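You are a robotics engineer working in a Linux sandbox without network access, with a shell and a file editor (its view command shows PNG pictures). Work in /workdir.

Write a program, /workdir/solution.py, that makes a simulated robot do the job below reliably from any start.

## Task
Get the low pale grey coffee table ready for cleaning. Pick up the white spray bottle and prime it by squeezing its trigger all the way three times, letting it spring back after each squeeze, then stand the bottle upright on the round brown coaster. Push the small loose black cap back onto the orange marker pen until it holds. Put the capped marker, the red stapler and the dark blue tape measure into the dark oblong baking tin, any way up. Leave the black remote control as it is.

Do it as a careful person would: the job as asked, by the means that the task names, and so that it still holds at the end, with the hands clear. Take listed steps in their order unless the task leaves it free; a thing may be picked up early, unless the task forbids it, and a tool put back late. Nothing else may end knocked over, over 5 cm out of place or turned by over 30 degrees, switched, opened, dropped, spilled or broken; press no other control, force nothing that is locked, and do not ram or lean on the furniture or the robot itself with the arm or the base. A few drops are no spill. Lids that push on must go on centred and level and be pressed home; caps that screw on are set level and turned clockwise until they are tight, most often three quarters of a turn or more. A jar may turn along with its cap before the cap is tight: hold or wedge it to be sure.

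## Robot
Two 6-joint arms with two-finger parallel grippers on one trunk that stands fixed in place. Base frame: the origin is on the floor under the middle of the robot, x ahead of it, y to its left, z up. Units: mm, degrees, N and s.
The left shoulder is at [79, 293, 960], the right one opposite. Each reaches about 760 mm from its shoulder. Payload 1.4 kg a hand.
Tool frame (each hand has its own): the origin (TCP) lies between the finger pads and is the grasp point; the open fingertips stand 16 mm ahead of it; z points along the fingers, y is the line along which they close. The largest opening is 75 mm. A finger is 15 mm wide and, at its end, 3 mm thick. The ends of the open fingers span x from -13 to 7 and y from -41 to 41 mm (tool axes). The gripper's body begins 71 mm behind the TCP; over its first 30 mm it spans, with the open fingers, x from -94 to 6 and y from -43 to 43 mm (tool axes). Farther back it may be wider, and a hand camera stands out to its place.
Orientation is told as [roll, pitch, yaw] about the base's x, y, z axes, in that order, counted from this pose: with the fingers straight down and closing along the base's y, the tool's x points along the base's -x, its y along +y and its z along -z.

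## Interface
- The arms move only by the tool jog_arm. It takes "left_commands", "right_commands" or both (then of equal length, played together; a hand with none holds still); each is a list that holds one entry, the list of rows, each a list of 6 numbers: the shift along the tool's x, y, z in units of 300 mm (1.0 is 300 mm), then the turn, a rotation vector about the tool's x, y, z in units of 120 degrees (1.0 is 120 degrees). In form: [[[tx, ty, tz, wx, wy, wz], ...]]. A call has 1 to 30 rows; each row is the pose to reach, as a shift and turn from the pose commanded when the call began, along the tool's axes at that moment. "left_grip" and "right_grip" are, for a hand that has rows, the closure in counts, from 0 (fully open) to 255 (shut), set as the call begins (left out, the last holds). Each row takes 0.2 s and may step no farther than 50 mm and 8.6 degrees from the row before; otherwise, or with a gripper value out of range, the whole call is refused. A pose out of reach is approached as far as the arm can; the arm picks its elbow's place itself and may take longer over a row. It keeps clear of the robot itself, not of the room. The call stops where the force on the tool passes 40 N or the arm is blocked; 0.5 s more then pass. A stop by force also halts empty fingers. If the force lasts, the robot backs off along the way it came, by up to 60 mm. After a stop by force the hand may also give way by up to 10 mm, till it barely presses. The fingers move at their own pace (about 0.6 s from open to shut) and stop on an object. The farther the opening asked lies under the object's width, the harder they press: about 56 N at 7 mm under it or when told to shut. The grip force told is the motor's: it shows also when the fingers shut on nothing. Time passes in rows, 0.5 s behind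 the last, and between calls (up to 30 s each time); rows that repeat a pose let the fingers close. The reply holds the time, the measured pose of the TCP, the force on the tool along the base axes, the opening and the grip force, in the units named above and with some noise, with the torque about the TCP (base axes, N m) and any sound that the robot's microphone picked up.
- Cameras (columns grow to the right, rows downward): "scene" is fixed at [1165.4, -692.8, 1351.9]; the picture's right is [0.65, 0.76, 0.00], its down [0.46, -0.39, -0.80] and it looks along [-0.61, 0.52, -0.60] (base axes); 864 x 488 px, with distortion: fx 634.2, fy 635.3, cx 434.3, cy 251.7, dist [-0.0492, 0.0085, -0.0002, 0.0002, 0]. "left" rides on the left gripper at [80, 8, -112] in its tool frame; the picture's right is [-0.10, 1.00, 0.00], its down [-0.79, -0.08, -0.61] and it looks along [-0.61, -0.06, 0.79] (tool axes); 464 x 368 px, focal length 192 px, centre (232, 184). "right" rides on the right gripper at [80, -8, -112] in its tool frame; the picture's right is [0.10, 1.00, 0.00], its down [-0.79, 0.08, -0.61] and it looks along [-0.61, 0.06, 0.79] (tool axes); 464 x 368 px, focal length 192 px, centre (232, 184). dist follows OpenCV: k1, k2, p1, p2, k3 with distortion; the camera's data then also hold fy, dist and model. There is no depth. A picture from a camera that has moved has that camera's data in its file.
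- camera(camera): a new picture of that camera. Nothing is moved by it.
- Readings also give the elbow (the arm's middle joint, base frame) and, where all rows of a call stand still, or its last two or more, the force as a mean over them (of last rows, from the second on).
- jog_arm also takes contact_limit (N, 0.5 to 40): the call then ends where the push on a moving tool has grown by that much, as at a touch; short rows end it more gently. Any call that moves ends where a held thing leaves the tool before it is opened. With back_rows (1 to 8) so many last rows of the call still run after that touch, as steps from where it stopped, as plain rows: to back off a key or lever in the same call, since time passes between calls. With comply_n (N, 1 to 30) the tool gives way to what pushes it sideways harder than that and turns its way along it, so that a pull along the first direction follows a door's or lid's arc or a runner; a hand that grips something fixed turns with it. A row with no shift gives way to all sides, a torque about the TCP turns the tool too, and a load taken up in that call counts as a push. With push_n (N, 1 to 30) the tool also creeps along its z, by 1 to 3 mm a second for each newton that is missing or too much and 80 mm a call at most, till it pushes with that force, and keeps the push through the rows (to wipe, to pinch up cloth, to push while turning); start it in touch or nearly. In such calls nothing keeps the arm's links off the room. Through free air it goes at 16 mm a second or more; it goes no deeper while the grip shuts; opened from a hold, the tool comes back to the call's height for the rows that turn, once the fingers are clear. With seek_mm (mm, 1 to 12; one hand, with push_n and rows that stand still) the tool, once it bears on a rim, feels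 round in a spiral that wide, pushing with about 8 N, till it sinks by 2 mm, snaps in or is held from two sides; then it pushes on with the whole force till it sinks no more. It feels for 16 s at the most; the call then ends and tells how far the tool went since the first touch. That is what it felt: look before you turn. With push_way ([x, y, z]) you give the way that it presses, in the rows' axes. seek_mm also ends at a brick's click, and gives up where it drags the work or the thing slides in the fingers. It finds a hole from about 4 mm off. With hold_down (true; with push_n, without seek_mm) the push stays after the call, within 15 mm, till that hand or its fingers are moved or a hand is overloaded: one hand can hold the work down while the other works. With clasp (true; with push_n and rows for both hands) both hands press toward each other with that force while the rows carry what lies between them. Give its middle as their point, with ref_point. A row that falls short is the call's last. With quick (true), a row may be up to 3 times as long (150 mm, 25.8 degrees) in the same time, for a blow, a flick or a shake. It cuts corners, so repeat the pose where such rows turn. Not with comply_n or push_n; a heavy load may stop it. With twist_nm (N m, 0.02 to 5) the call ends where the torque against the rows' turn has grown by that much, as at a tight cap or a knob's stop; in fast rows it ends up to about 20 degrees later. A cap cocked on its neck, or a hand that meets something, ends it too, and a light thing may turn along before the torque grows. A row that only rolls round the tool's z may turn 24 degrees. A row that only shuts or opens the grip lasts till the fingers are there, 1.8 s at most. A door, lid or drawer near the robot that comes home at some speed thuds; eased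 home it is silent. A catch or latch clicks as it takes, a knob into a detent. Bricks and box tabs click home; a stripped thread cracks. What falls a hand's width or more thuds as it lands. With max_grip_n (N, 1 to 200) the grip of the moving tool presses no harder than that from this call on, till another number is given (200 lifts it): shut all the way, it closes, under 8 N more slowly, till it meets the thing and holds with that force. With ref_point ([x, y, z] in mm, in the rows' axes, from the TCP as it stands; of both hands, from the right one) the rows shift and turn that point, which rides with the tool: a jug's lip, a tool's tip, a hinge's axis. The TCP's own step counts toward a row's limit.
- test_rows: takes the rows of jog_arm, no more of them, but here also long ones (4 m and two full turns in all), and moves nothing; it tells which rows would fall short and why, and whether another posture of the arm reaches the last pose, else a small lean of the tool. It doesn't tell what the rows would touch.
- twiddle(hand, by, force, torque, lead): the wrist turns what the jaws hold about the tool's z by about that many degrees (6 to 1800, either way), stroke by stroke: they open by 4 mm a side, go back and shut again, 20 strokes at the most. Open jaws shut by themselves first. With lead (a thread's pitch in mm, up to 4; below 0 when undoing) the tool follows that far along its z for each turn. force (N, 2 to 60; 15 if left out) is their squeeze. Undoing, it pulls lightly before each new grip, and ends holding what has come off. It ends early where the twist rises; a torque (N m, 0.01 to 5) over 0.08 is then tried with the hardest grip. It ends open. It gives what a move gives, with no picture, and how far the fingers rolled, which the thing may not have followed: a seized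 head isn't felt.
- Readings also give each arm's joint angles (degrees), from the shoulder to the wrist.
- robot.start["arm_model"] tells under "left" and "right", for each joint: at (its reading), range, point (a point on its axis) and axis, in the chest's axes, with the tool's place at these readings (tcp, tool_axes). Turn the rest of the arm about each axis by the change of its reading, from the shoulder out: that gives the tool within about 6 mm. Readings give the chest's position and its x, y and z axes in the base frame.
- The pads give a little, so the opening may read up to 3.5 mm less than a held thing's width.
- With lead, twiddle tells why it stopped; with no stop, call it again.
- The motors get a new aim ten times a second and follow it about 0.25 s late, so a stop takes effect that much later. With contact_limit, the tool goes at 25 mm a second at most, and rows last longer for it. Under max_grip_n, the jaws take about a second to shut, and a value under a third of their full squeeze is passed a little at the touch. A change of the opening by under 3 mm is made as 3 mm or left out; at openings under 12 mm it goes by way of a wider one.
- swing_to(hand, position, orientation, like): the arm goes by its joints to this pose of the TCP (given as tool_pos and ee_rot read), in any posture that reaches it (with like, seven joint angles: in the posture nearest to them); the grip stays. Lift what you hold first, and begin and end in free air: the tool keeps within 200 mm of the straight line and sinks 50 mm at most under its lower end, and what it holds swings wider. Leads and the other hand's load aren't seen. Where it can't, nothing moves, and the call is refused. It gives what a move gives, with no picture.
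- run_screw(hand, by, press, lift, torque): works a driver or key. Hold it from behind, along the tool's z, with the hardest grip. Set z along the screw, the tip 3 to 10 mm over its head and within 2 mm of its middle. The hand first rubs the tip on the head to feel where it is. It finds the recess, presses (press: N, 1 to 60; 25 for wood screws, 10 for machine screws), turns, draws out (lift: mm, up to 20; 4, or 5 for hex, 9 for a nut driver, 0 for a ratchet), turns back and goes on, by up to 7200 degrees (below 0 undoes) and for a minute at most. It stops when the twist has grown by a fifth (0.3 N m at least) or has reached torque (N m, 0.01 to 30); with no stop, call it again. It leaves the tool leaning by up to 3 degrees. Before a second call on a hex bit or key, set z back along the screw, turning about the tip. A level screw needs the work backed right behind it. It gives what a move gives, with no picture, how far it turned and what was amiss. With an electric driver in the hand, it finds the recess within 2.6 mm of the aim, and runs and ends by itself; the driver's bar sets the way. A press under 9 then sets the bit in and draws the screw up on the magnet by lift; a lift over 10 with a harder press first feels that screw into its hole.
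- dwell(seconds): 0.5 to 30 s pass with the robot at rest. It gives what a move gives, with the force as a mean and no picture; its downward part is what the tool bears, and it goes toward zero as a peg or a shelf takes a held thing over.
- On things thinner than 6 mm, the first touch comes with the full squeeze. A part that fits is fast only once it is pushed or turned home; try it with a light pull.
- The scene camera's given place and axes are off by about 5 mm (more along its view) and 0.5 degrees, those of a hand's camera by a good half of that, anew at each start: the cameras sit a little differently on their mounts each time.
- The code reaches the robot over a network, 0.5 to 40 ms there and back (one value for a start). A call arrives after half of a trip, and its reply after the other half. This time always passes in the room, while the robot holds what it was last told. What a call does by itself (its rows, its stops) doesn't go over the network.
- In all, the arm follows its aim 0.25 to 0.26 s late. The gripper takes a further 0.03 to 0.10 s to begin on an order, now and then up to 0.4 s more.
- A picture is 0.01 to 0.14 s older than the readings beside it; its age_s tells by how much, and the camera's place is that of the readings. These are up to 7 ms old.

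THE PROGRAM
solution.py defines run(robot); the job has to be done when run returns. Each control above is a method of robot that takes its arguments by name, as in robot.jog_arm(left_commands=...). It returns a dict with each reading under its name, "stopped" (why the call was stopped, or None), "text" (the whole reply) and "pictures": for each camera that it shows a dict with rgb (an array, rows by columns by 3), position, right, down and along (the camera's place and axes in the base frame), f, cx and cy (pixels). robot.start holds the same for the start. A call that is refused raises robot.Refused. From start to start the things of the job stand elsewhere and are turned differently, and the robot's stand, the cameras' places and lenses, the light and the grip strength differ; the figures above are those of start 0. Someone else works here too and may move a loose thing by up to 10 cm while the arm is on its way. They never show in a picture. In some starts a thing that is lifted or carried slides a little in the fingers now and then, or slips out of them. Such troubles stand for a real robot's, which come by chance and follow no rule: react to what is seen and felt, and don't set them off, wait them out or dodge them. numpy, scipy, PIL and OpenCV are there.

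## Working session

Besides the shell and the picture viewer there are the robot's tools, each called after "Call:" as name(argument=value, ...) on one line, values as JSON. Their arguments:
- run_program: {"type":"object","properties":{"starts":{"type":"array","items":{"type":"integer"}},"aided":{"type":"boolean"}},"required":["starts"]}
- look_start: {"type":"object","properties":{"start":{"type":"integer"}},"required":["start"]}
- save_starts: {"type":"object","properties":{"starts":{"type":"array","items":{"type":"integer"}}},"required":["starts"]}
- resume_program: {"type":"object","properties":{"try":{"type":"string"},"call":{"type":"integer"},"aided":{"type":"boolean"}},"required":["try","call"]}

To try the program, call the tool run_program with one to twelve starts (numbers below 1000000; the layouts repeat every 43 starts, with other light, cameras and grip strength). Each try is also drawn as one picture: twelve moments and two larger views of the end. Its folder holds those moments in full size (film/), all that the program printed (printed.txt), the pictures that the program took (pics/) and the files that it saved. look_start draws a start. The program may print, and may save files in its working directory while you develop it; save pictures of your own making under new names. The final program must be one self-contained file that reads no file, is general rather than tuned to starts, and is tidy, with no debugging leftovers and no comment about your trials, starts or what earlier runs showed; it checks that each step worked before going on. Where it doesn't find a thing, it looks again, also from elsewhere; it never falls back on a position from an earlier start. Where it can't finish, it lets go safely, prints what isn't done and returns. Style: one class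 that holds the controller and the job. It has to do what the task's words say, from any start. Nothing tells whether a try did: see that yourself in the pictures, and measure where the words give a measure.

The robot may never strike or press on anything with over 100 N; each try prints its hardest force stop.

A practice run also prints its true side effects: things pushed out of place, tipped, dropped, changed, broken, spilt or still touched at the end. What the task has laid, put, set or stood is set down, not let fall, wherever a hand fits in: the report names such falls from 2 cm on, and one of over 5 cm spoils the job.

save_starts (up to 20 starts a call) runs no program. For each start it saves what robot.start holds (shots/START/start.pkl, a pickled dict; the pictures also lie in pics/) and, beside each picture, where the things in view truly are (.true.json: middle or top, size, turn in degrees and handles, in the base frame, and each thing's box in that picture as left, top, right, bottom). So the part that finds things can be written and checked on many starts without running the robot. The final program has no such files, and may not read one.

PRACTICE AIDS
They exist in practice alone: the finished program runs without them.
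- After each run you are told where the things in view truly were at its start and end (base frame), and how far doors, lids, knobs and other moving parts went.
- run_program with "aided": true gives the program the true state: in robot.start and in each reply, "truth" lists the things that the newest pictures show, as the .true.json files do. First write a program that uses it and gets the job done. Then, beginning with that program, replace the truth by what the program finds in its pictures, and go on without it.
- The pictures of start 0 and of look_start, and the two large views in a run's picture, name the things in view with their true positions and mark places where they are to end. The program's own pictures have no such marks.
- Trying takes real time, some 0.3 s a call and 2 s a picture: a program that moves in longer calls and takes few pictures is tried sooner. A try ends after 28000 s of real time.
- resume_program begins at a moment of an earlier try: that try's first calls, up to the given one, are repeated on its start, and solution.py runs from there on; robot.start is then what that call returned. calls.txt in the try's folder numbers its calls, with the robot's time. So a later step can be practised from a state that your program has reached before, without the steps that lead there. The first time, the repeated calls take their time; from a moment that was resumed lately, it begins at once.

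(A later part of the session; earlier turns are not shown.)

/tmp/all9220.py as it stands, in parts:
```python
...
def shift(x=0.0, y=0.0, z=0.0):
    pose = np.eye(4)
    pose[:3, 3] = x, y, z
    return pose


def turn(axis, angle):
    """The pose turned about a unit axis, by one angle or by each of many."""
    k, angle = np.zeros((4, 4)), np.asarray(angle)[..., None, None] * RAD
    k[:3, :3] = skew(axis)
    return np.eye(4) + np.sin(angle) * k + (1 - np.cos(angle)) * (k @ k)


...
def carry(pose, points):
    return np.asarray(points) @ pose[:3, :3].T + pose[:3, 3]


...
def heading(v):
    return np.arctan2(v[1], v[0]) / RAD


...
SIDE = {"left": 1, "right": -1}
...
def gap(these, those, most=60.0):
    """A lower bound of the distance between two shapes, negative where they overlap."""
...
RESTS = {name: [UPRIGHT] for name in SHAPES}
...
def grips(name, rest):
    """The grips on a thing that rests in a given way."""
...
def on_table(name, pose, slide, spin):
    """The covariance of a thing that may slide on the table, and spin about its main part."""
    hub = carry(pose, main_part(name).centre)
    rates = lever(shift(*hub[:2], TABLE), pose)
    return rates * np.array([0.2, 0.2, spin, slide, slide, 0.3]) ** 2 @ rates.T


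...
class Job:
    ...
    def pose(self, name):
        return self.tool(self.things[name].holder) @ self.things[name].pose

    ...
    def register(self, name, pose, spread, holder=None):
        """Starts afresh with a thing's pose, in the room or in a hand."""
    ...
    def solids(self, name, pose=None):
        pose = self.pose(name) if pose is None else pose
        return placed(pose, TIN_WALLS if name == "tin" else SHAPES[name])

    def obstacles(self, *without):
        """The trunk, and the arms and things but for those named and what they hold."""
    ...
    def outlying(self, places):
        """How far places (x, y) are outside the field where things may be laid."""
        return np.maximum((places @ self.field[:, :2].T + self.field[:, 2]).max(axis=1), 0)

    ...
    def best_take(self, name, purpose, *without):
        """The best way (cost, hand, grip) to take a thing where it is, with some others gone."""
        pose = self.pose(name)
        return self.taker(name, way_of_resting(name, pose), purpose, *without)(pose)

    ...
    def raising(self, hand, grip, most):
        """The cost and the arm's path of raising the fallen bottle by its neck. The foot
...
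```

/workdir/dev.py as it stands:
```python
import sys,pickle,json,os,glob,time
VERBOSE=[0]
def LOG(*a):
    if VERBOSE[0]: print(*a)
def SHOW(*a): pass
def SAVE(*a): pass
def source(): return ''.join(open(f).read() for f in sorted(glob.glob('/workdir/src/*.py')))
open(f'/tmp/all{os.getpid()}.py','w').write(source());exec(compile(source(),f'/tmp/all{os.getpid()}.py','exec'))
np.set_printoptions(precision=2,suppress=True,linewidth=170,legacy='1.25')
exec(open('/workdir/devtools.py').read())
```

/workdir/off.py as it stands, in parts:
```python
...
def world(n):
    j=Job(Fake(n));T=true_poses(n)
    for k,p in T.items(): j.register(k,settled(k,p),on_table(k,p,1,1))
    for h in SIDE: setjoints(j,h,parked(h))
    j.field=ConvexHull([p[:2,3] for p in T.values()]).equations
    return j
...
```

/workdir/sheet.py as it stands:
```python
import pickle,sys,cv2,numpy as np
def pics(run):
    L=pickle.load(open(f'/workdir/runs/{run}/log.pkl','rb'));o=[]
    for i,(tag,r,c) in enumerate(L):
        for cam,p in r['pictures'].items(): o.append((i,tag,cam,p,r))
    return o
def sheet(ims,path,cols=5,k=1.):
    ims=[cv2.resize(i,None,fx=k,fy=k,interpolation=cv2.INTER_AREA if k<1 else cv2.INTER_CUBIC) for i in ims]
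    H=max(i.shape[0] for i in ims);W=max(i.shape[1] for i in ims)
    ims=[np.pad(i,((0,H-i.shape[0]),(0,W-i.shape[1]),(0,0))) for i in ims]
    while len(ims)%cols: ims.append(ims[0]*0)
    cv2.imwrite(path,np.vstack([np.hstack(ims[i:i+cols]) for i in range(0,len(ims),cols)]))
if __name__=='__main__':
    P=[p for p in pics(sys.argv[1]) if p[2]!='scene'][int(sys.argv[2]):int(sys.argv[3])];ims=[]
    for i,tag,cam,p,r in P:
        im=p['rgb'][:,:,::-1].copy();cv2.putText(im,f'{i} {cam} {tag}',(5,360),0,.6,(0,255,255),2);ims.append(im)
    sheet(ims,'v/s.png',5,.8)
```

```bash
cd /workdir && cat > t_fall.py <<'EOF'
from off import *
def fallen(n,r):
    j=world(n)
    for _ in range(200):
        rest=r.integers(1,3);w=r.random();foot=j0(j,w)+r.normal(0,25,2)
        p=shift(*foot)@turn(Z,r.uniform(0,360))@RESTS['bottle'][rest]
        if gap(j.solids('bottle',p),j.obstacles('bottle','coaster','pen','cap',*SIDE))>0 and j.outlying(carry(p,[[0,0,130]])[:,:2])[0]<60: break
    j.register('bottle',p,on_table('bottle',p,1,1));return j
def j0(j,w): return (1-w)*j.pose('bottle')[:2,3]+w*np.array([400,0])
if __name__=='__main__':
  print([(round(g.pose[2,3]),round(float(np.degrees(np.arcsin(-g.pose[2,2])))),round(g.pose[2,0]),round(g.opening)) for g in grips('bottle',1) if g.opening>57])
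  r=np.random.default_rng(0);R=[]
  for n in list(range(30))*2:
    j=fallen(n,r);p=j.pose('bottle');c,h,g=j.best_take('bottle',lambda *w:j.raising(*w)[0]);c2=j.best_take('bottle',any_grip)[0]
    R.append(c<np.inf)
    if c==np.inf: print(n,carry(p,190*Z)[:2].round(),round(heading(p[:2,2])),'any',round(c2,1),end=' | ')
  print('\n',np.mean(R))
EOF
timeout 500 python t_fall.py
```

```text
[(190, 10, 1, 58), (190, 30, 1, 58), (190, 39, 1, 58), (190, 0, -1, 58), (190, -10, -1, 58), (190, -20, -1, 58), (190, -30, -1, 58)]
0 [747. -56.] -57 any inf | 2 [672. 234.] 33 any inf | 3 [489. 161.] 58 any 0.1 | 4 [805. 107.] 9 any inf | 7 [613. -56.] -20 any inf | 8 [709. -66.] -62 any inf | 9 [579.  52.] -100 any inf | 10 [628. -56.] -91 any inf | 11 [ 646. -107.] -24 any inf | 12 [702. 232.] 11 any inf | 13 [197.  50.] 131 any 3.9 | 14 [765. -33.] 1 any inf | 15 [676.  17.] -9 any inf | 16 [601. 354.] 84 any inf | 17 [762. -37.] -31 any inf | 19 [ 510. -165.] -58 any 0.2 | 20 [ 720. -249.] -59 any inf | 21 [656. -39.] -61 any inf | 22 [726. 194.] 37 any inf | 23 [205. -56.] -160 any 4.7 | 24 [ 561. -276.] -78 any inf | 27 [655.  42.] -29 any inf | 28 [ 643. -194.] -23 any inf | 0 [694. 240.] 61 any inf | 1 [727. -51.] -62 any inf | 2 [626.  55.] 2 any inf | 4 [767. 181.] 39 any inf | 5 [ 585. -169.] -66 any inf | 6 [793. 174.] 24 any inf | 7 [646. -21.] -84 any inf | 8 [ 484. -105.] -112 any 0.2 | 9 [653.  -7.] -84 any inf | 11 [ 688. -114.] -25 any inf | 12 [535. -15.] -102 any 4.6 | 14 [ 686. -209.] -51 any inf | 15 [ 542. -113.] -89 any inf | 16 [717. 133.] -14 any inf | 17 [ 683. -134.] -63 any inf | 18 [381. -57.] -144 any 0.0 | 19 [635. -18.] -63 any inf | 20 [ 592. -292.] -82 any inf | 21 [730. -17.] -32 any inf | 23 [596. 145.] 99 any inf | 24 [ 644. -142.] -16 any inf |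 25 [ 637. -175.] -40 any inf | 26 [ 608. -384.] -109 any inf | 27 [656. -44.] -14 any inf | 28 [ 629. -270.] -63 any inf | 
 0.2
```

```bash
cd /workdir && ls src && wc -l src/* && cat src/a_geometry.py src/b_arm.py
```

```text
a_geometry.py
b_arm.py
c_shapes.py
cc_grips.py
d_vision.py
e_belief.py
f_motion.py
g_handling.py
h_bottle.py
i_cap.py
j_tin.py
k_job.py
   111 src/a_geometry.py
    88 src/b_arm.py
   180 src/c_shapes.py
    94 src/cc_grips.py
   294 src/d_vision.py
   262 src/e_belief.py
   411 src/f_motion.py
   248 src/g_handling.py
   129 src/h_bottle.py
   227 src/i_cap.py
    56 src/j_tin.py
    76 src/k_job.py
  2176 total
import functools
import heapq
import itertools
from collections import namedtuple
from types import SimpleNamespace

import cv2
import numpy as np
from scipy.ndimage import maximum_filter, minimum_filter
from scipy.spatial import ConvexHull
from scipy.spatial.transform import Rotation

# Lengths are in mm, angles in degrees. A pose is a 4 x 4 matrix; a twist is a
# small motion in a pose's own axes: rotation vector first, then shift.

X, Y, Z = np.eye(3)
RAD = np.pi / 180


def unit(v):
    return v / np.linalg.norm(v, axis=-1, keepdims=True)


def skew(v):
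    return np.array([[0, -v[2], v[1]], [v[2], 0, -v[0]], [-v[1], v[0], 0.0]])


def shift(x=0.0, y=0.0, z=0.0):
    pose = np.eye(4)
    pose[:3, 3] = x, y, z
    return pose


def turn(axis, angle):
    """The pose turned about a unit axis, by one angle or by each of many."""
    k, angle = np.zeros((4, 4)), np.asarray(angle)[..., None, None] * RAD
    k[:3, :3] = skew(axis)
    return np.eye(4) + np.sin(angle) * k + (1 - np.cos(angle)) * (k @ k)


def spun(pose, angle, axis=Z):
    """A pose turned on the spot about one of the room's directions."""
    return shift(*pose[:3, 3]) @ turn(axis, angle) @ shift(*-pose[:3, 3]) @ pose


def from_twist(twist):
    angle = np.linalg.norm(twist[:3])
    return shift(*twist[3:]) @ turn(np.array(twist[:3]) / (angle or 1), angle)


def to_twist(pose):
    return np.r_[Rotation.from_matrix(pose[:3, :3]).as_rotvec() / RAD, pose[:3, 3]]


def inverse(pose):
    back = np.eye(4)
    back[:3, :3] = pose[:3, :3].T
    back[:3, 3] = -pose[:3, 3] @ pose[:3, :3]
    return back


def carry(pose, points):
    return np.asarray(points) @ pose[:3, :3].T + pose[:3, 3]


def apart(a, b):
    """The distance and the angle between two poses."""
    cosine = (np.sum(a[:3, :3] * b[:3, :3]) - 1) / 2
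    return np.linalg.norm(a[:3, 3] - b[:3, 3]), np.arccos(np.clip(cosine, -1, 1)) / RAD


def between(a, b, step):
    """The poses on the straight way from a to b, a step (mm) or less apart, a left out."""
    twist = to_twist(inverse(a) @ b)
    count = int(max(np.linalg.norm(twist[3:]), 5.5 * np.linalg.norm(twist[:3])) / step) + 1
    return [a @ from_twist(twist * (i + 1) / count) for i in range(count)]


def paced(poses, pace):
    """A path of poses cut into steps of the given length, shorter at both ends."""
    run = np.cumsum([0] + [max(distance, 5.5 * angle) + 1e-6
                           for distance, angle in map(apart, poses, poses[1:])])
    speeds = np.arange(np.ceil(run[-1] / pace) + 1)
    speeds = np.minimum(np.minimum(speeds, speeds[::-1]) + 0.5, 1)
    marks = np.interp(speeds.cumsum() * run[-1] / speeds.sum(), run, np.arange(len(run)))
    firsts = np.minimum(marks.astype(int), len(poses) - 2)
    return [poses[i] @ from_twist(to_twist(inverse(poses[i]) @ poses[i + 1]) * (mark - i))
            for i, mark in zip(firsts, marks)]


def lever(frame, body):
    """Maps a twist of a frame to the twist of a body that rides on it."""
    seen = inverse(body) @ frame
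    matrix = np.zeros((6, 6))
    matrix[:3, :3] = matrix[3:, 3:] = seen[:3, :3]
    matrix[3:, :3] = skew(seen[:3, 3]) @ seen[:3, :3] * RAD
    return matrix


def heading(v):
    return np.arctan2(v[1], v[0]) / RAD


def wrap(angle):
    return (angle + 180) % 360 - 180


def ramp(value, zero, one):
    return np.clip((value - zero) / (one - zero), 0, 1)


# The arms. Joints: base yaw, shoulder, elbow and wrist pitch, wrist yaw, roll.

SIDE = {"left": 1, "right": -1}
OTHER = {"left": "right", "right": "left"}
LINKS = [((0, 0, 0), 2), ((20, 0, 0), 1), ((0, 0, 264), 1),
         ((-60, 0, 245), 1), ((0, 0, 74), 0), ((0, 0, 0), 2)]
WRIST_TO_TCP = np.array([44, 0, 166.3])
LOWEST = np.array([-110, -84, 23, -85, -83, -115])
HIGHEST = np.array([110, 119, 165, 85, 83, 115])
STIFFNESS = np.array([80, 80, 80, 10, 10, 10]) * 1000 * RAD  # N mm a degree
MOST_SAG = np.array([1, 4, 4, 12, 8, 3])
FINGERS_DOWN = turn(Y, 180)


def arm_base(hand):
    return np.array([60, 300 * SIDE[hand], 960.0])


def link_poses(hand, joints):
    """The poses of the six links, and last of the tool, for one or many postures."""
    poses = [shift(*arm_base(hand))]
    for (offset, axis), angle in zip(LINKS, joints.T):
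        poses.append(poses[-1] @ shift(*offset) @ turn((X, Y, Z)[axis], angle))
    return poses[1:] + [poses[-1] @ shift(*WRIST_TO_TCP)]


def tool_at(hand, joints):
    return link_poses(hand, joints)[-1]


def joints_for(hand, tool):
    """The elbow-up joint angles for one or many tool poses; NaN where it is too far."""
    x, y, z = (tool[..., :3, 3] - tool[..., :3, :3] @ WRIST_TO_TCP - arm_base(hand)).T
    yaw = np.arctan2(y, x)
    ahead = np.cos(yaw) * tool[..., 0, :3].T + np.sin(yaw) * tool[..., 1, :3].T
    aside = np.cos(yaw) * tool[..., 1, :3].T - np.sin(yaw) * tool[..., 0, :3].T
    pitch = np.arctan2(ahead[2], tool[..., 2, 2])
    out, up = np.hypot(x, y) - 20 - 74 * np.sin(pitch), z - 74 * np.cos(pitch)
    upper, fore = 264, np.hypot(60, 245)
    cosine = (out**2 + up**2 - upper**2 - fore**2) / (2 * upper * fore)
    bend = np.arccos(np.where(abs(cosine) > 1, np.nan, cosine))
    shoulder = np.arctan2(out, up) - np.arctan2(fore * np.sin(bend), upper + fore * cosine)
    elbow = bend + np.arctan2(60, 245)
    return wrap(np.array([yaw, shoulder, elbow, pitch - shoulder - elbow,
                          np.arcsin(np.clip(-aside[2], -1, 1)),
                          np.arctan2(aside[0], aside[1])]).T / RAD)


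def yielding(links, point, force):
    """How many degrees the soft joints give under a force at a point."""
    return np.array([np.sum(np.cross(point - link[..., :3, 3], force) * link[..., :3, axis], axis=-1)
                     for link, (_, axis) in zip(links, LINKS)]).T / STIFFNESS


def friction(links):
    """How many degrees the joints trail their command; the more, the farther the arm is out."""
    out = np.linalg.norm((links[5] - links[0])[:2, 3]) / 400
    return np.maximum([0.14, 0.27, -0.14, -0.2, 0.27, 0.2] + out * np.array([0, 0.47, 0.37, 0.36, 0, 0]), 0.05)


def aimed(point, yaw, tilt, roll=0):
    """A tool pose whose fingers are raised by a tilt from straight down toward a yaw."""
    return shift(*point) @ turn(Z, yaw) @ turn(Y, 180 - tilt) @ turn(Z, roll)


def parked(hand):
    """The joints of an arm that waits, high up and out at its side."""
    return np.array([30 * SIDE[hand], 20, 115, 25, 0, 0])


def travel(a, b):
    """Roughly how far the hand goes between two sets of joint angles."""
    return np.linalg.norm((a - b) * [7, 8, 6, 4, 3, 1.5], axis=-1)


def strain(hand, joints):
    """How awkward postures are: 0 while no joint is near its end, infinite at an end.

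    A nearly straight elbow follows its commands badly, and a low one may meet the trunk.
    """
    yaw, shoulder = joints[..., 0] * RAD, joints[..., 1] * RAD
    ahead = (20 + 264 * np.sin(shoulder)) * np.cos(np.minimum(SIDE[hand] * yaw, 0))
    elbow = np.maximum((ahead - 150) / 2, 88 - joints[..., 1])
    spare = np.concatenate([np.minimum(joints - LOWEST, HIGHEST - joints), elbow[..., None]], axis=-1)
    costs = ramp(spare, 20, 0) ** 2
    costs[..., 2] += 3 * ramp(joints[..., 2], 52, 23) ** 2
    return np.where(spare > 2, costs, np.inf).sum(axis=-1)
```

```bash
cd /workdir && cat src/c_shapes.py src/cc_grips.py
```

```text
# Shapes are lists of convex parts. A standing thing has its origin under its
# middle; the pen and the cap have theirs in the middle, with z toward the tip.

Part = namedtuple("Part", "colour points planes centre radius")


def solid(colour, *point_sets):
    points = np.vstack(point_sets)
    hull = ConvexHull(points)
    centre = (points.min(axis=0) + points.max(axis=0)) / 2
    return Part(colour, points[hull.vertices], np.unique(hull.equations.round(3), axis=0),
                centre, np.linalg.norm(points - centre, axis=1).max())


def ring(z, long, wide=None, corner=None, x=0):
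    """A level circle, or a rectangle with round corners, by its half sizes."""
    wide = wide or long
    corner = corner or wide
    angles = np.arange(7.5, 360, 15) * RAD
    cos, sin = np.cos(angles), np.sin(angles)
    return np.c_[x + np.sign(cos) * (long - corner) + corner * cos,
                 np.sign(sin) * (wide - corner) + corner * sin, z + 0 * cos]


def slab(half, *profile):
    """A profile in the x-z plane, drawn out to both sides."""
    return np.array([(x, y, z) for x, z in profile for y in (-half, half)], float)


def box(xs, ys, zs):
    return np.array(list(itertools.product(xs, ys, zs)), float)


def placed(pose, shape):
    """A shape carried to a pose."""
    back = inverse(pose)
    return [Part(part.colour, carry(pose, part.points), part.planes @ back,
                 carry(pose, part.centre), part.radius) for part in shape]


def parting(a, b):
    """A lower bound of the distance between two parts, by Gilbert's descent."""
    way, best = a.points.mean(axis=0) - b.points.mean(axis=0), -np.inf
    for _ in range(14):
        nearest = a.points[(a.points @ way).argmin()] - b.points[(b.points @ way).argmax()]
        best = max(best, nearest @ way / np.sqrt(way @ way + 1e-9))
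        step = nearest - way
        way = way + step * min(max(-way @ step / (step @ step + 1e-9), 0), 1)
    return best


def gap(these, those, most=60.0):
    """A lower bound of the distance between two shapes, negative where they overlap."""
    if not those:
        return most
    rough = np.linalg.norm(np.array([a.centre for a in these])[:, None]
                           - [b.centre for b in those], axis=2)
    rough -= np.add.outer([a.radius for a in these], [b.radius for b in those])
    for i, j in zip(*np.nonzero(rough < most)):
        a, b, bound = these[i], those[j], rough[i, j]
        for one, other in ((a, b), (b, a)):
            if bound < most:
                heights = (one.points @ other.planes[:, :3].T).min(axis=0) + other.planes[:, 3]
                bound = max(bound, heights.max())
        if -25 < bound < min(most, 14):
            bound = max(bound, parting(a, b))
        most = min(most, bound)
    return most


TABLE = 452
SHAPES = {
    "tin": [solid("dark", ring(0, 104.6, 44.7, 6), ring(67.5, 119.1, 58.6, 12)),
            solid("dark", ring(67.5, 125, 65.2, 17.6), ring(69.5, 125, 65.2, 17.6))],
    "coaster": [solid("brown", ring(0, 48), ring(6, 48))],
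    "bottle": [
        solid("teal", ring(208.7, 16.1, x=2), ring(226, 16.1, x=2)),
        solid("teal", ring(226, 10.3, x=2), ring(239, 10.3, x=2)),
        solid("teal", box((-55.5, -44.1), (-7.4, 7.4), (252.3, 266.9))),
        solid("teal", slab(6.4, (-37.7, 247), (-30.5, 245), (-44.1, 220.9), (-38.2, 220.9))),
        solid("teal", slab(6.4, (-44.1, 220.9), (-38.2, 220.9), (-41.4, 201.3), (-37.1, 201.3))),
        solid(None, slab(12.5, (-43, 249), (-43, 270), (24, 268), (34, 260), (38, 246),
                         (16, 238), (-10, 240))),
        solid(None, slab(12.5, (16, 238), (38, 246), (42, 232), (37, 226))),
        solid(None, ring(178, 13, x=2), ring(207, 13, x=2)),
        solid(None, ring(0, 54, 29, x=2), ring(100, 54, 29, x=2), ring(130, 41, 25, x=2),
              ring(178, 14, x=2))],
    "stapler": [
        solid("dark", ring(0, 74.3, 18.5, 11.9), ring(6.6, 74.3, 18.5, 11.9)),
        solid("red", slab(15.7, (-70.6, 46.1), (-70.2, 51), (69.4, 27.2), (69.5, 36.4)),
              slab(17.8, (-39.4, 44.2), (-39.2, 52.8), (21.1, 35.8), (19.7, 46.2)),
              slab(11.1, (-66.1, 56.4), (-30, 59), (10, 55.3), (45.4, 47.4), (65.1, 39.2))),
        solid(None, box((36, 66), (-14, 14), (8, 28))),
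        solid(None, slab(9, (-70, 32), (-70, 45), (36, 20), (36, 32)))],
    "pen": [solid("orange", ring(-61.9, 6.8), ring(41.6, 6.8)),
            solid("orange", ring(41.6, 4.85), ring(53.1, 4.85)),
            solid(None, ring(53.1, 1.8), ring(62, 1.5))],
    "tape": [solid("dark", slab(15, (-27.3, 0.6), (-35.7, 9.6), (-36.1, 32.3), (-31.1, 50.3),
                                (-18.1, 62.4), (0, 67.2), (16.6, 63.6), (28.3, 53),
                                (33.9, 30.6), (35.5, 1.3)))],
    "remote": [solid("dark", ring(1, 22.5, 85, 5), ring(17, 22.5, 85, 5))],
    "cap": [solid("dark", ring(-15.5, 7), ring(15.5, 7))],
}
MOUTH = 43.5  # where the cap's mouth sits on the pen
SHAPES["marker"] = [SHAPES["pen"][0], *placed(shift(z=MOUTH + 15.5), SHAPES["cap"])]
PEN_TIP = [solid("orange", ring(5, 6.8), ring(41.6, 6.8)), *SHAPES["pen"][1:],
           solid(None, ring(-61.9, 6.8), ring(5, 6.8))]
TIN_WALLS = ([solid(None, side * box((-105, 105), (43, 45), (0,)),
                    side * box((-125, 125), (57.5, 65.2), (69.5,)))
              for side in ([1, 1, 1], [1, -1, 1])]
             + [solid(None, side * box((103, 105), (-45, 45), (0,)),
                      side * box((118, 125), (-65, 65), (69.5,)))
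                for side in ([1, 1, 1], [-1, 1, 1])])
# The tin's foot fades into its shadow, so only the edge of its mouth is fitted.
EDGES = {"tin": [solid("dark", ring(69, 119, 59, 12), ring(69.5, 119, 59, 12))]}
WEIGHTS = {"bottle": 8, "stapler": 2.4, "tape": 2.2}  # N
SYMMETRY = {"tin": 180, "remote": 180, "coaster": 5}
ROUGHNESS = {"tin": 1.2, "tape": 1.0, "stapler": 0.8, "remote": 0.7, "pen": 0.25, "cap": 0.25,
             "marker": 0.25}

# The ways a thing can rest on the table, the usual one first.

UPRIGHT = shift(z=TABLE)
RESTS = {name: [UPRIGHT] for name in SHAPES}
RESTS["pen"] = RESTS["marker"] = [shift(z=TABLE + 6.8) @ turn(Y, 90)]
RESTS["cap"] = [shift(z=TABLE + 15.5), shift(z=TABLE + 7) @ turn(Y, 90)]
for _name, _half in (("bottle", 29), ("stapler", 18), ("tape", 16)):
    RESTS[_name] += [shift(z=TABLE + _half) @ turn(X, angle) for angle in (90, -90)]


def main_part(name):
    return SHAPES[name][1 if name == "stapler" else 0]


def way_of_resting(name, pose):
    return int(np.argmax([rest[2, :3] @ pose[2, :3] for rest in RESTS[name]]))


def settled(name, pose):
    """The resting pose nearest to a pose."""
    if name == "cap" and pose[2, 2] < -0.7:
        pose = pose @ turn(X, 180)
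    if name in ("pen", "cap", "marker") and abs(pose[2, 2]) < 0.7:
        pose = pose @ turn(Z, heading(-pose[2, :2]))
    rest = RESTS[name][way_of_resting(name, pose)]
    spin = pose[:3, :3] @ rest[:3, :3].T
    yaw = heading([spin[0, 0] + spin[1, 1], spin[1, 0] - spin[0, 1]])
    return shift(*pose[:2, 3]) @ turn(Z, yaw) @ rest


# The robot: parts in the axes of the link that carries them; 6 is the tool.

TRUNK = [solid(None, box((-90, 150), (-440, 440), (830, 915))),
         solid(None, box((-90, 90), (-90, 90), (0, 830)))]
ARM = {1: [solid(None, box((-42, 42), (-50, 50), (30, 305)))],
       2: [solid(None, box((-95, 0), (-42, 42), (0, 60)), box((-92, -28), (-38, 38), (275,)))],
       3: [solid(None, box((-90, 32), (-36, 36), (20, 106)))],
       6: [solid(None, ring(-190, 31, x=-44), ring(-101, 31, x=-44)),
           solid(None, box((-94, 6), (-43, 43), (-101, -63))),
           solid(None, box((-14, 80), (-14, 14), (-130, -116))),
           solid(None, slab(22, (72, -117), (88, -104), (107, -127), (92, -141)))]}
FINGER_LEVELS = [(16, -7, 7, 3), (-10, -25, 7.5, 7), (-38, -46, 8, 15.5), (-53, -72, 8, 21),
                 (-71, -94, 8, 24)]
FINGER_RINGS = [box((back, front), (0, thick), (z,)) for z, back, front, thick in FINGER_LEVELS]
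FINGER = [solid("dark", *FINGER_RINGS[:2]), solid(None, *FINGER_RINGS[1:3]),
          solid(None, *FINGER_RINGS[2:])]
MIRROR = np.diag([1.0, -1, 1, 1])


def fingers(opening):
    return (placed(shift(y=opening / 2), FINGER)
            + placed(shift(y=-opening / 2) @ MIRROR, FINGER))


def arm_shape(links, opening):
    """The parts of an arm: those behind the wrist first, the fingers last."""
    return ([part for link, parts in ARM.items() for part in placed(links[link], parts)]
            + placed(links[6], fingers(opening)))


# A grip has a tool's pose in a thing's axes, as it holds and as it comes in. If
# it comes in askew, the closing fingers turn the thing. One that isn't firm only
# serves to bring a thing nearer. For each way that a thing rests, PADS tells
# where the pads go (x, y, height), the hand's headings, the width and a cost.

Grip = namedtuple("Grip", "pose entry width opening cost firm")
ALONG, ROUND = (0, 180), range(0, 360, 15)
PADS = {
    ("bottle", 0): [((x, 0, 254 - x / 7), ALONG, 25, abs(x) / 30) for x in (-14, 0, 14)]
    + [((2, 0, z), ROUND, 29.5, 1.5) for z in (187, 194)],
    ("stapler", 0): [((x, 0, 44 - x / 7), ALONG, 35.5, abs(x) / 40) for x in (-25, 0, 25)],
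    ("tape", 0): [((x, 0, z), ALONG, 31, abs(x) / 25 + (z - 44) / 15)
                  for x, z in ((0, 44), (-14, 44), (14, 44), (0, 55))],
    ("pen", 0): [((x, 0, 7), ALONG, 13.6, abs(x) / 100) for x in (-46, -35, -22, -10, 20)],
    ("marker", 0): [((x, 0, 7), ALONG, 13.6, abs(x) / 100) for x in (-40, -20, 0, 20)],
    ("cap", 0): [((0, 0, 25), ROUND, 14, 0), ((0, 0, 29), ROUND, 14, 1.5)],
    ("cap", 1): [((0, 0, 7), ALONG, 14, 0)],
}
# A stapler on its side is taken at the hinge, where the fingers can't work it.
for _rest, _side in ((1, -1), (2, 1)):
    PADS["bottle", _rest] = [((2, 190 * _side, 29), (90, 270), 29.5, 0)]
    PADS["stapler", _rest] = [((57, 22 * _side, 20), ALONG, 44, 0)]
    PADS["tape", _rest] = [((0, 33.6 * _side, height), ALONG, 66.5, 0) for height in (20, 28)]
YAWS = turn(Z, range(0, 360, 10))
TILTS = (-30, -20, -10, 0, 10, 20, 30, 39, 46, 52, 57, 62, 68, 76, 85)
# The ways to come in: how far askew, how far leaning to a side, the spare
# opening, and how far the fingers stay short. The crooked ones are for long reaches.
ENTRIES = [(0, 0, 28, 0), (0, 0, 18, 0), (0, 0, 11, 0), (0, 0, 24, 9)]
CROOKED = {"bottle": [(18, 0, 36, 0)],
           "stapler": [(15, 0, 33, 0), (30, 0, 40, 0), (0, 26, 30, 6), (0, 38, 30, 6)],
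           "tape": [(15, 0, 33, 0), (30, 0, 44, 6)],
           "pen": [(20, 0, 38, 0), (40, 0, 50, 0)], "marker": [(20, 0, 38, 0)],
           "cap": [(0, 0, 24, 12.5)]}


def lowest(shape):
    return min(part.points[:, 2].min() for part in shape)


def hand_shape(pose, opening):
    return placed(pose, ARM[6] + fingers(opening))


@functools.cache
def grips(name, rest):
    """The grips on a thing that rests in a given way."""
    resting, found = RESTS[name][rest], []
    thing = placed(resting, SHAPES[name])
    entries = ENTRIES + sorted({(side * askew, side * lean, spare, short) for side in (1, -1)
                                for askew, lean, spare, short in CROOKED[name] if rest == 0})
    for (x, y, height), yaws, width, cost in PADS[name, rest]:
        for yaw, tilt, (askew, lean, spare, short) in itertools.product(yaws, TILTS, entries):
            if short and height < 20:
                continue
            pose = aimed((x, y, TABLE + height + abs(lean) / 13), yaw, tilt)
            pose = spun(pose, lean, turn(Z, yaw)[:3, 0]) @ shift(z=-short)
            pose[2, 3] += max(0, TABLE + 1.5 - lowest(placed(pose, FINGER)))
            entry, opening = spun(pose, askew), min(width + spare, 75)
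            hands = [hand_shape(entry @ shift(z=-back), opening) for back in (0, 25)]
            hands.append(hand_shape(pose, width + 8))
            if (lowest(hands[0][:4]) > TABLE + 6 and lowest(hands[0]) > TABLE + 1
                    and all(gap(hand, thing, 2) > 1.5 for hand in hands)):
                awkward = ((tilt / 60) ** 2 + max(0, 28 - spare) / 14
                           + (abs(askew) + abs(lean)) / 10 + short / 4)
                found.append(Grip(inverse(resting) @ pose, inverse(resting) @ entry, width, opening,
                                  cost + awkward, not lean and abs(askew) < 25 and short < 10))
    return found


# The hand that works the trigger comes from either side, with its camera up.

PINCHES = [aimed((-13, 0, 208), yaw, tilt, 180) @ shift(z=-4) for yaw in (90, -90) for tilt in (75, 88)]
SQUEEZED = 51  # the opening with the trigger home, at the most
PINCH_FORCE = 35  # N

# Where the things go in the tin (x, y, yaw), so that all three have room.

SLOTS = {"marker": (-24, -24, 0), "stapler": (-24, 13, 0), "tape": (78, 0, 90)}


@functools.cache
def berths(name, corner):
    """The costs and poses of a thing in the tin's axes, for one mirror image of the slots."""
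    x, y, yaw = SLOTS[name]
    found = []
    for rest, flip, lean, dip, nudge in itertools.product(
            RESTS[name], (0, 180), (0, 10, -10, 20, -20), (0, 7, -7), (0, 7, -7)):
        pose = turn(Z, yaw + flip) @ turn(X, lean) @ turn(Y, dip) @ rest
        points = np.vstack([part.points for part in placed(pose, SHAPES[name])])
        low, high = points.min(axis=0), points.max(axis=0)
        place = np.multiply((x, y + nudge), corner) - (low + high)[:2] / 2
        found.append((abs(lean) / 15 + abs(dip) / 7 + abs(nudge) / 20, shift(*place, 2 - low[2]) @ pose))
    return tuple(map(np.array, zip(*found)))
```

```bash
cd /workdir && cat src/d_vision.py
```

```text
# Pictures: the outlines of the shapes are laid on colour maps and fitted to edges.

COLOURS = ["red", "orange", "teal", "blue", "brown", "dark"]
Outline = namedtuple("Outline", "points pixels normals colours depths share")
Fit = namedtuple("Fit", "twist weight pull quality shown surprise")


def make_view(camera, picture):
    """A picture freed from distortion, with one map for each colour."""
    focal = np.array([picture["f"], picture.get("fy", picture["f"])])
    centre = np.array([picture["cx"], picture["cy"]]) - 0.5
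    rgb = picture["rgb"].astype(np.float32)
    if "dist" in picture:
        lens = np.array([[focal[0], 0, centre[0]], [0, focal[1], centre[1]], [0, 0, 1]])
        rgb = cv2.undistort(rgb, lens, np.array(picture["dist"], float))
    rgb = cv2.GaussianBlur(rgb, (0, 0), 0.6)
    light = rgb.mean(axis=2)
    logs = np.log(rgb + 8)
    warm, yellow = logs[..., 0] - logs[..., 1], logs[..., 1] - logs[..., 2]
    pale = (abs(warm - 0.06) < 0.15) & (abs(yellow) < 0.12) & (light > 95) & (light < 240)
    if pale.sum() > 500:
        warm, yellow = warm - np.median(warm[pale]), yellow - np.median(yellow[pale])
    hue = yellow / np.maximum(warm, 0.05)
    dim = -np.log(light + 12) / 0.7
    maps = [ramp(warm, 0.12, 0.4) * ramp(hue, 0.3, 0.15),
            ramp(warm, 0.15, 0.42) * ramp(hue, 0.15, 0.3),
            ramp(-warm, 0.2, 0.5) * ramp(-yellow, 0.35, 0.2),
            ramp(-yellow, 0.12, 0.35),
            ramp(warm + yellow, 0.02, 0.2) * ramp(warm, 0.5, 0.35) * 0.6 + 0.6 * dim,
            dim]
    plain = ramp(np.hypot(warm, yellow), 0.2, 0.1) * ramp(light, 60, 90)
    given = shift(*picture["position"])
    given[:3, :3] = Rotation.from_matrix(
        np.c_[picture["right"], picture["down"], picture["along"]]).as_matrix()
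    return SimpleNamespace(camera=camera, given=given, focal=focal, centre=centre, rgb=rgb,
                           maps=np.array(maps, np.float32), pale=plain,
                           size=np.array(light.shape[::-1]))


def project(view, points):
    """The pixels of points given in the camera's axes."""
    return points[..., :2] / np.maximum(points[..., 2:], 1) * view.focal + view.centre


def sample(image, pixels):
    grid = pixels.astype(np.float32)
    return cv2.remap(image, grid[..., 0], grid[..., 1], cv2.INTER_LINEAR,
                     borderMode=cv2.BORDER_REPLICATE)


def ray_span(part, eye, points, margin):
    """Where the rays from the eye (0) through the points (1) enter and leave a widened part."""
    start = part.planes[:, :3] @ eye + part.planes[:, 3] - margin
    rate = (points - eye) @ part.planes[:, :3].T
    cross = -start / np.where(rate == 0, 1e-9, rate)
    return (np.where(rate < 0, cross, -np.inf).max(axis=1),
            np.where(rate >= 0, cross, np.inf).min(axis=1))


def outline(view, shape, seen, count=90):
    """Samples along the visible outlines of a shape's coloured parts."""
    eye, rims = inverse(seen)[:3, 3], []
    for part in shape:
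        points = carry(seen, part.points)
        if part.colour in COLOURS and points[:, 2].min() > 25:
            pixels = project(view, points)
            corners = cv2.convexHull(pixels.astype(np.float32), returnPoints=False)[:, 0]
            corners = np.r_[corners, corners[0]]
            sides = np.diff(pixels[corners], axis=0)
            rims.append((part, corners, sides, np.r_[0, np.linalg.norm(sides, axis=1).cumsum()]))
    step = max(1.5, sum(run[-1] for *_, run in rims) / count)
    found = [(np.zeros((0, 3)), np.zeros((0, 2)), np.zeros(0, int), np.zeros(0))]
    for part, corners, sides, run in rims:
        along = np.arange(step / 2, run[-1], step)
        points = np.array([np.interp(along, run, c) for c in part.points[corners].T]).T
        normals = unit(sides[np.searchsorted(run, along) - 1] @ [[0, -1], [1, 0]])
        free = np.ones(len(along), bool)
        for other in shape:
            if other is not part:
                enter, leave = ray_span(other, eye, points, 0.4 if other.colour else 1.5)
                free &= (enter > leave) | ((enter > 1) & (other.colour != part.colour))
        rim = project(view, carry(seen, part.points[corners])).astype(np.float32)
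        depth = np.clip(0.7 * cv2.contourArea(rim) / run[-1], 1.5, 7)
        found.append((points[free], normals[free],
                      np.full(free.sum(), COLOURS.index(part.colour)), np.full(free.sum(), depth)))
    points, normals, colours, depths = map(np.concatenate, zip(*found))
    share = len(points) * step / max(sum(run[-1] for *_, run in rims), 1)
    return Outline(points, project(view, carry(seen, points)), normals, colours, depths, share)


def look_up(view, maps, layers, pixels):
    x, y = np.moveaxis(np.clip(np.rint(pixels), 0, view.size - 1).astype(int), -1, 0)
    return maps[layers, y, x]


def best_shift(view, rim, clear, radius, most=13, hopeful=False):
    """The shift in the picture at which an outline has most contrast, and that contrast.

    If hopeful, a strong colour also counts where it may be covered.
    """
    steps = np.linspace(-radius, radius, 2 * int(min(radius / rim.depths.min(), most) + 1) + 1)
    shifts = np.stack(np.meshgrid(steps, steps), axis=-1).reshape(-1, 1, 2)
    pixels, across = rim.pixels + shifts, rim.normals * rim.depths[:, None]
    contrast = (look_up(view, view.maps, rim.colours, pixels - across)
                - look_up(view, view.maps, rim.colours, pixels + across))
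    usable = look_up(view, clear[None], 0, pixels)
    usable |= hopeful & (contrast > 0.15) & (rim.colours < COLOURS.index("brown"))
    scores = np.where(usable, np.clip(contrast, -0.3, 0.8), 0.15).mean(axis=1)
    scores -= 0.03 * np.linalg.norm(shifts[:, 0], axis=1) / radius
    return shifts[scores.argmax(), 0], scores.max()


def find_edges(view, rim, reach):
    """How far outside each sample its edge lies, and how plain that edge is."""
    steps = np.arange(-reach - 2, reach + 2.1, 0.5)
    lines = rim.pixels[:, None] + steps[:, None] * rim.normals[:, None]
    rgb = sample(view.rgb, lines)
    change = rgb[:, :-2] - rgb[:, 2:]
    # Shading on the pen is stronger than its outline, except in hue.
    sharp = np.where(rim.colours[:, None] == COLOURS.index("orange"),
                     np.maximum(change @ [1.5, -1.5, 0], 0), np.linalg.norm(change, axis=2))
    before, here, after = sharp[:, 2:-4], sharp[:, 3:-3], sharp[:, 4:-2]
    colour = np.zeros(lines.shape[:2])
    for layer in np.unique(rim.colours):
        colour[rim.colours == layer] = sample(view.maps[layer], lines[rim.colours == layer])
    plain = ramp(colour[:, :-8] - colour[:, 8:], 0.05, 0.35) * ramp(here, 3, 14)
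    steps = steps[4:-4]
    score = plain * np.sqrt(here) * (here >= before) * (here >= after)
    best = np.arange(len(score)), (score / (1 + (steps / reach) ** 2)).argmax(axis=1)
    bend = np.minimum(before[best] - 2 * here[best] + after[best], -1e-6)
    fine = np.clip(0.25 * (before[best] - after[best]) / bend, -0.25, 0.25)
    return steps[best[1]] + fine, plain[best] * (score[best] > 0)


def pixel_rates(view, rim, seen):
    """How fast each sample moves outward with each part of the thing's twist."""
    points = carry(seen, rim.points)
    flat = rim.normals * view.focal / points[:, 2:]
    rates = np.c_[flat, -(flat * points[:, :2]).sum(axis=1) / points[:, 2]] @ seen[:3, :3]
    return np.c_[np.cross(rim.points, rates) * RAD, rates]


def fit_shape(view, shape, expected, spread, clear, name=None):
    """Fits a shape to a picture, from a pose with the given covariance.

    The picture's own evidence on the twist is returned as an information
    matrix (weight) and vector (pull). None if too little of the thing shows,
    or if it is too small for how roughly its place is known.
    """
    rim = outline(view, shape, expected)
    if len(rim.points) < 12:
        return None
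    rates = pixel_rates(view, rim, expected)
    radius = 2 + 2.5 * np.sqrt((rates @ spread * rates).sum(axis=1).max())
    if radius > 14 * rim.depths.max():
        return None
    moved = rim.normals @ best_shift(view, rim, clear, radius, hopeful=True)[0]
    twist = spread @ np.linalg.solve(np.eye(6) + rates.T @ rates @ spread / 50, rates.T @ moved / 50)
    shape, roughness = EDGES.get(name, shape), ROUGHNESS.get(name, 0.4)
    slop = np.diag(np.r_[[0.3] * 3, [roughness] * 3] ** 2)
    for reach in np.maximum(rim.depths.max() * np.array([1.6, 1.2, 0.8, 0.5, 0]), 2).round():
        seen = expected @ from_twist(twist)
        rim = outline(view, shape, seen)
        usable = look_up(view, clear[None], 0, rim.pixels)
        if usable.sum() < 8:
            return None
        shown = usable.mean() * min(rim.share / 0.38, 1) ** 2
        rim = Outline(*(field[usable] for field in rim[:-1]), rim.share)
        offsets, plain = find_edges(view, rim, reach)
        rates = np.c_[pixel_rates(view, rim, seen), np.ones(len(plain))]
        wanted, misses = offsets + rates[:, :6] @ twist, offsets
        scale = 0.5 + roughness * view.focal[0] / seen[2, 3]
        for scale in np.maximum(scale, np.multiply(reach, (0.7, 0.5, 0.35))):
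            weights = plain / (1 + (misses / scale) ** 2) ** 2 / scale**2
            both = rates.T * weights @ np.c_[rates, wanted]
            # The seventh unknown is how much blur widens the whole outline.
            both = both[:6] - np.outer(both[:6, 6], both[6]) / (both[6, 6] + 1 / 0.25**2)
            both = np.linalg.solve(np.eye(6) + both[:, :6] @ slop, both)
            weight, pull = both[:, :6], both[:, 7]
            loose = np.linalg.solve(np.eye(6) + weight @ spread, pull)
            twist = spread @ loose
            misses = wanted - rates[:, :6] @ (twist + slop @ loose)
    quality = np.mean(plain * (abs(misses) < 1.3 * scale))
    return Fit(twist, weight, pull, quality, shown, loose @ twist)


def clear_of(view, covers):
    """The pixels outside the parts (in the camera's axes), each widened by its margin."""
    hidden = np.ones(view.size[::-1], np.uint8)
    hidden[3:-3, 3:-3] = 0
    for part, margin in covers:
        front, behind = part.points[part.points[:, 2] > 15], part.points[part.points[:, 2] <= 15]
        if len(front):
            share = (front[:, None, 2:] - 15) / (front[:, None, 2:] - behind[:, 2:])
            cuts = (front[:, None] + share * (behind - front[:, None])).reshape(-1, 3)
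            hull = cv2.convexHull(np.rint(project(view, np.vstack([front, cuts]))).astype(np.int32))
            width = 2 * (1.5 + margin * view.focal[0] / max(part.centre[2], 100))
            cv2.fillConvexPoly(hidden, hull, 1)
            cv2.polylines(hidden, [hull], True, 1, int(width))
    return hidden == 0


def blobs(view, eye, part, clear, near, within):
    """The likeliest places (x, y) of a part: blobs of its colour and size, at its height."""
    cell = 4
    grid = np.stack(np.meshgrid(np.arange(100, 840, cell), np.arange(-720, 720, cell),
                                [part.centre[2]]), axis=-1)[:, :, 0]
    seen = carry(inverse(eye), grid)
    pixels = np.clip(project(view, seen), -10, 2000)
    usable = sample(clear.astype(np.float32), pixels) * (seen[..., 2] > 40).astype(np.float32)
    colour = sample(view.maps[COLOURS.index(part.colour)], pixels)
    pale = sample(view.pale, pixels)
    colour = np.tanh(1.3 * (colour - np.sum(colour * pale * usable) / (np.sum(pale * usable) + 1)))
    size = 0.25 * np.sqrt(np.ptp(part.points[:, :2], axis=0).prod()) / cell
    inner = (cv2.GaussianBlur(colour * usable, (0, 0), size)
             / np.maximum(cv2.GaussianBlur(usable, (0, 0), size), 1e-4))
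    inner[(usable < 0.5) | (np.linalg.norm(grid[..., :2] - near, axis=2) > within)] = -np.inf
    peaks = np.argwhere((inner == maximum_filter(inner, int(3 * size) + 5)) & (inner > -np.inf))
    round_it = np.rint(peaks[:, None] + ring(0, 1.15 * part.radius / cell + 1)[:, :2]).astype(int)
    round_it = tuple(np.moveaxis(np.clip(round_it, 0, np.array(inner.shape) - 1), -1, 0))
    share = usable[round_it] / (usable[round_it].sum(axis=1, keepdims=True) + 4)
    scores = (np.clip(inner[tuple(peaks.T)][:, None] - colour[round_it], -0.5, 1) * share).sum(axis=1)
    if part.centre[2] < TABLE + 100:
        scores *= ramp((pale[round_it] * share).sum(axis=1), 0.15, 0.6)
    return [grid[(*peaks[i],)][:2] for i in np.argsort(-scores) if scores[i] > 0.04]


def on_table(name, pose, slide, spin):
    """The covariance of a thing that may slide on the table, and spin about its main part."""
    hub = carry(pose, main_part(name).centre)
    rates = lever(shift(*hub[:2], TABLE), pose)
    return rates * np.array([0.2, 0.2, spin, slide, slide, 0.3]) ** 2 @ rates.T


def in_hand(pose):
    """The covariance of a thing that may slide and pivot between the fingers."""
    rates = lever(np.eye(4), pose)
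    return rates * np.array([1, 5, 1.5, 3, 0.4, 3]) ** 2 @ rates.T


def likeness(view, name, expected, fit, clear):
    """How much (0 to 1) a fitted outline looks like a thing."""
    seen = expected @ from_twist(fit.twist)
    rim = outline(view, SHAPES[name], seen)
    if not len(rim.points):
        return 0
    return 0.5 * fit.quality + 0.65 * best_shift(view, rim, clear, 0.3)[1]


def support(name, pose, spread, sights):
    """How much some sights (a view, its camera's pose, its clear pixels) speak for a pose."""
    total = 0
    for view, eye, clear in sights:
        fit = fit_shape(view, SHAPES[name], inverse(eye) @ pose, spread, clear, name)
        if fit and fit.shown > 0.4:
            total += fit.shown * (likeness(view, name, inverse(eye) @ pose, fit, clear) - 0.6)
    return total


def shows_blue(view, rim):
    middle = rim.pixels.mean(axis=0)
    inside = middle + np.multiply.outer(np.arange(0, 1, 0.1), rim.pixels - middle)
    return (look_up(view, view.maps, COLOURS.index("blue"), inside) > 0.4).mean() > 0.015


def search(view, eye, clear, name, rests, near, within):
    """How well (0 to 1) and where a thing that rests in one of the given ways fits a picture."""
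    shape, back, guesses = SHAPES[name], inverse(eye), []
    for rest in rests:
        main = placed(rest, [main_part(name)])[0]
        stands_round = name in ("cap", "coaster") and abs(rest[2, 2]) > 0.9
        for place in blobs(view, eye, main, clear, near, within)[:16 if stands_round else 3]:
            for yaw in range(0, 1 if stands_round else 360, 15):
                pose = shift(*place) @ turn(Z, yaw) @ shift(*-main.centre[:2]) @ rest
                rim = outline(view, shape, back @ pose, 40)
                if len(rim.points) >= 12:
                    rates = pixel_rates(view, rim, back @ pose)
                    radius = 2 + 0.3 * np.ptp(rim.pixels, axis=0).max() / (1 + (name == "bottle"))
                    moved, contrast = best_shift(view, rim, clear, radius, 5)
                    spread = on_table(name, pose, 100, 0.1)
                    twist = spread @ np.linalg.solve(np.eye(6) + rates.T @ rates @ spread,
                                                     rates.T @ rim.normals @ moved)
                    guesses.append((contrast, pose @ from_twist(twist)))
    found = [(0, None)]
    for _, pose in sorted(guesses, key=lambda guess: -guess[0])[:8]:
        spread = on_table(name, pose, 6, 8) + np.diag([1, 1, 1, 4, 4, 4])
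        fit = fit_shape(view, shape, back @ pose, spread, clear, name)
        if fit and fit.shown > 0.5:
            score, pose = likeness(view, name, back @ pose, fit, clear), pose @ from_twist(fit.twist)
            if score and (name != "tape" or shows_blue(view, outline(view, shape, back @ pose))):
                found.append((score, settled(name, pose)))
    return max(found, key=lambda entry: entry[0])
```

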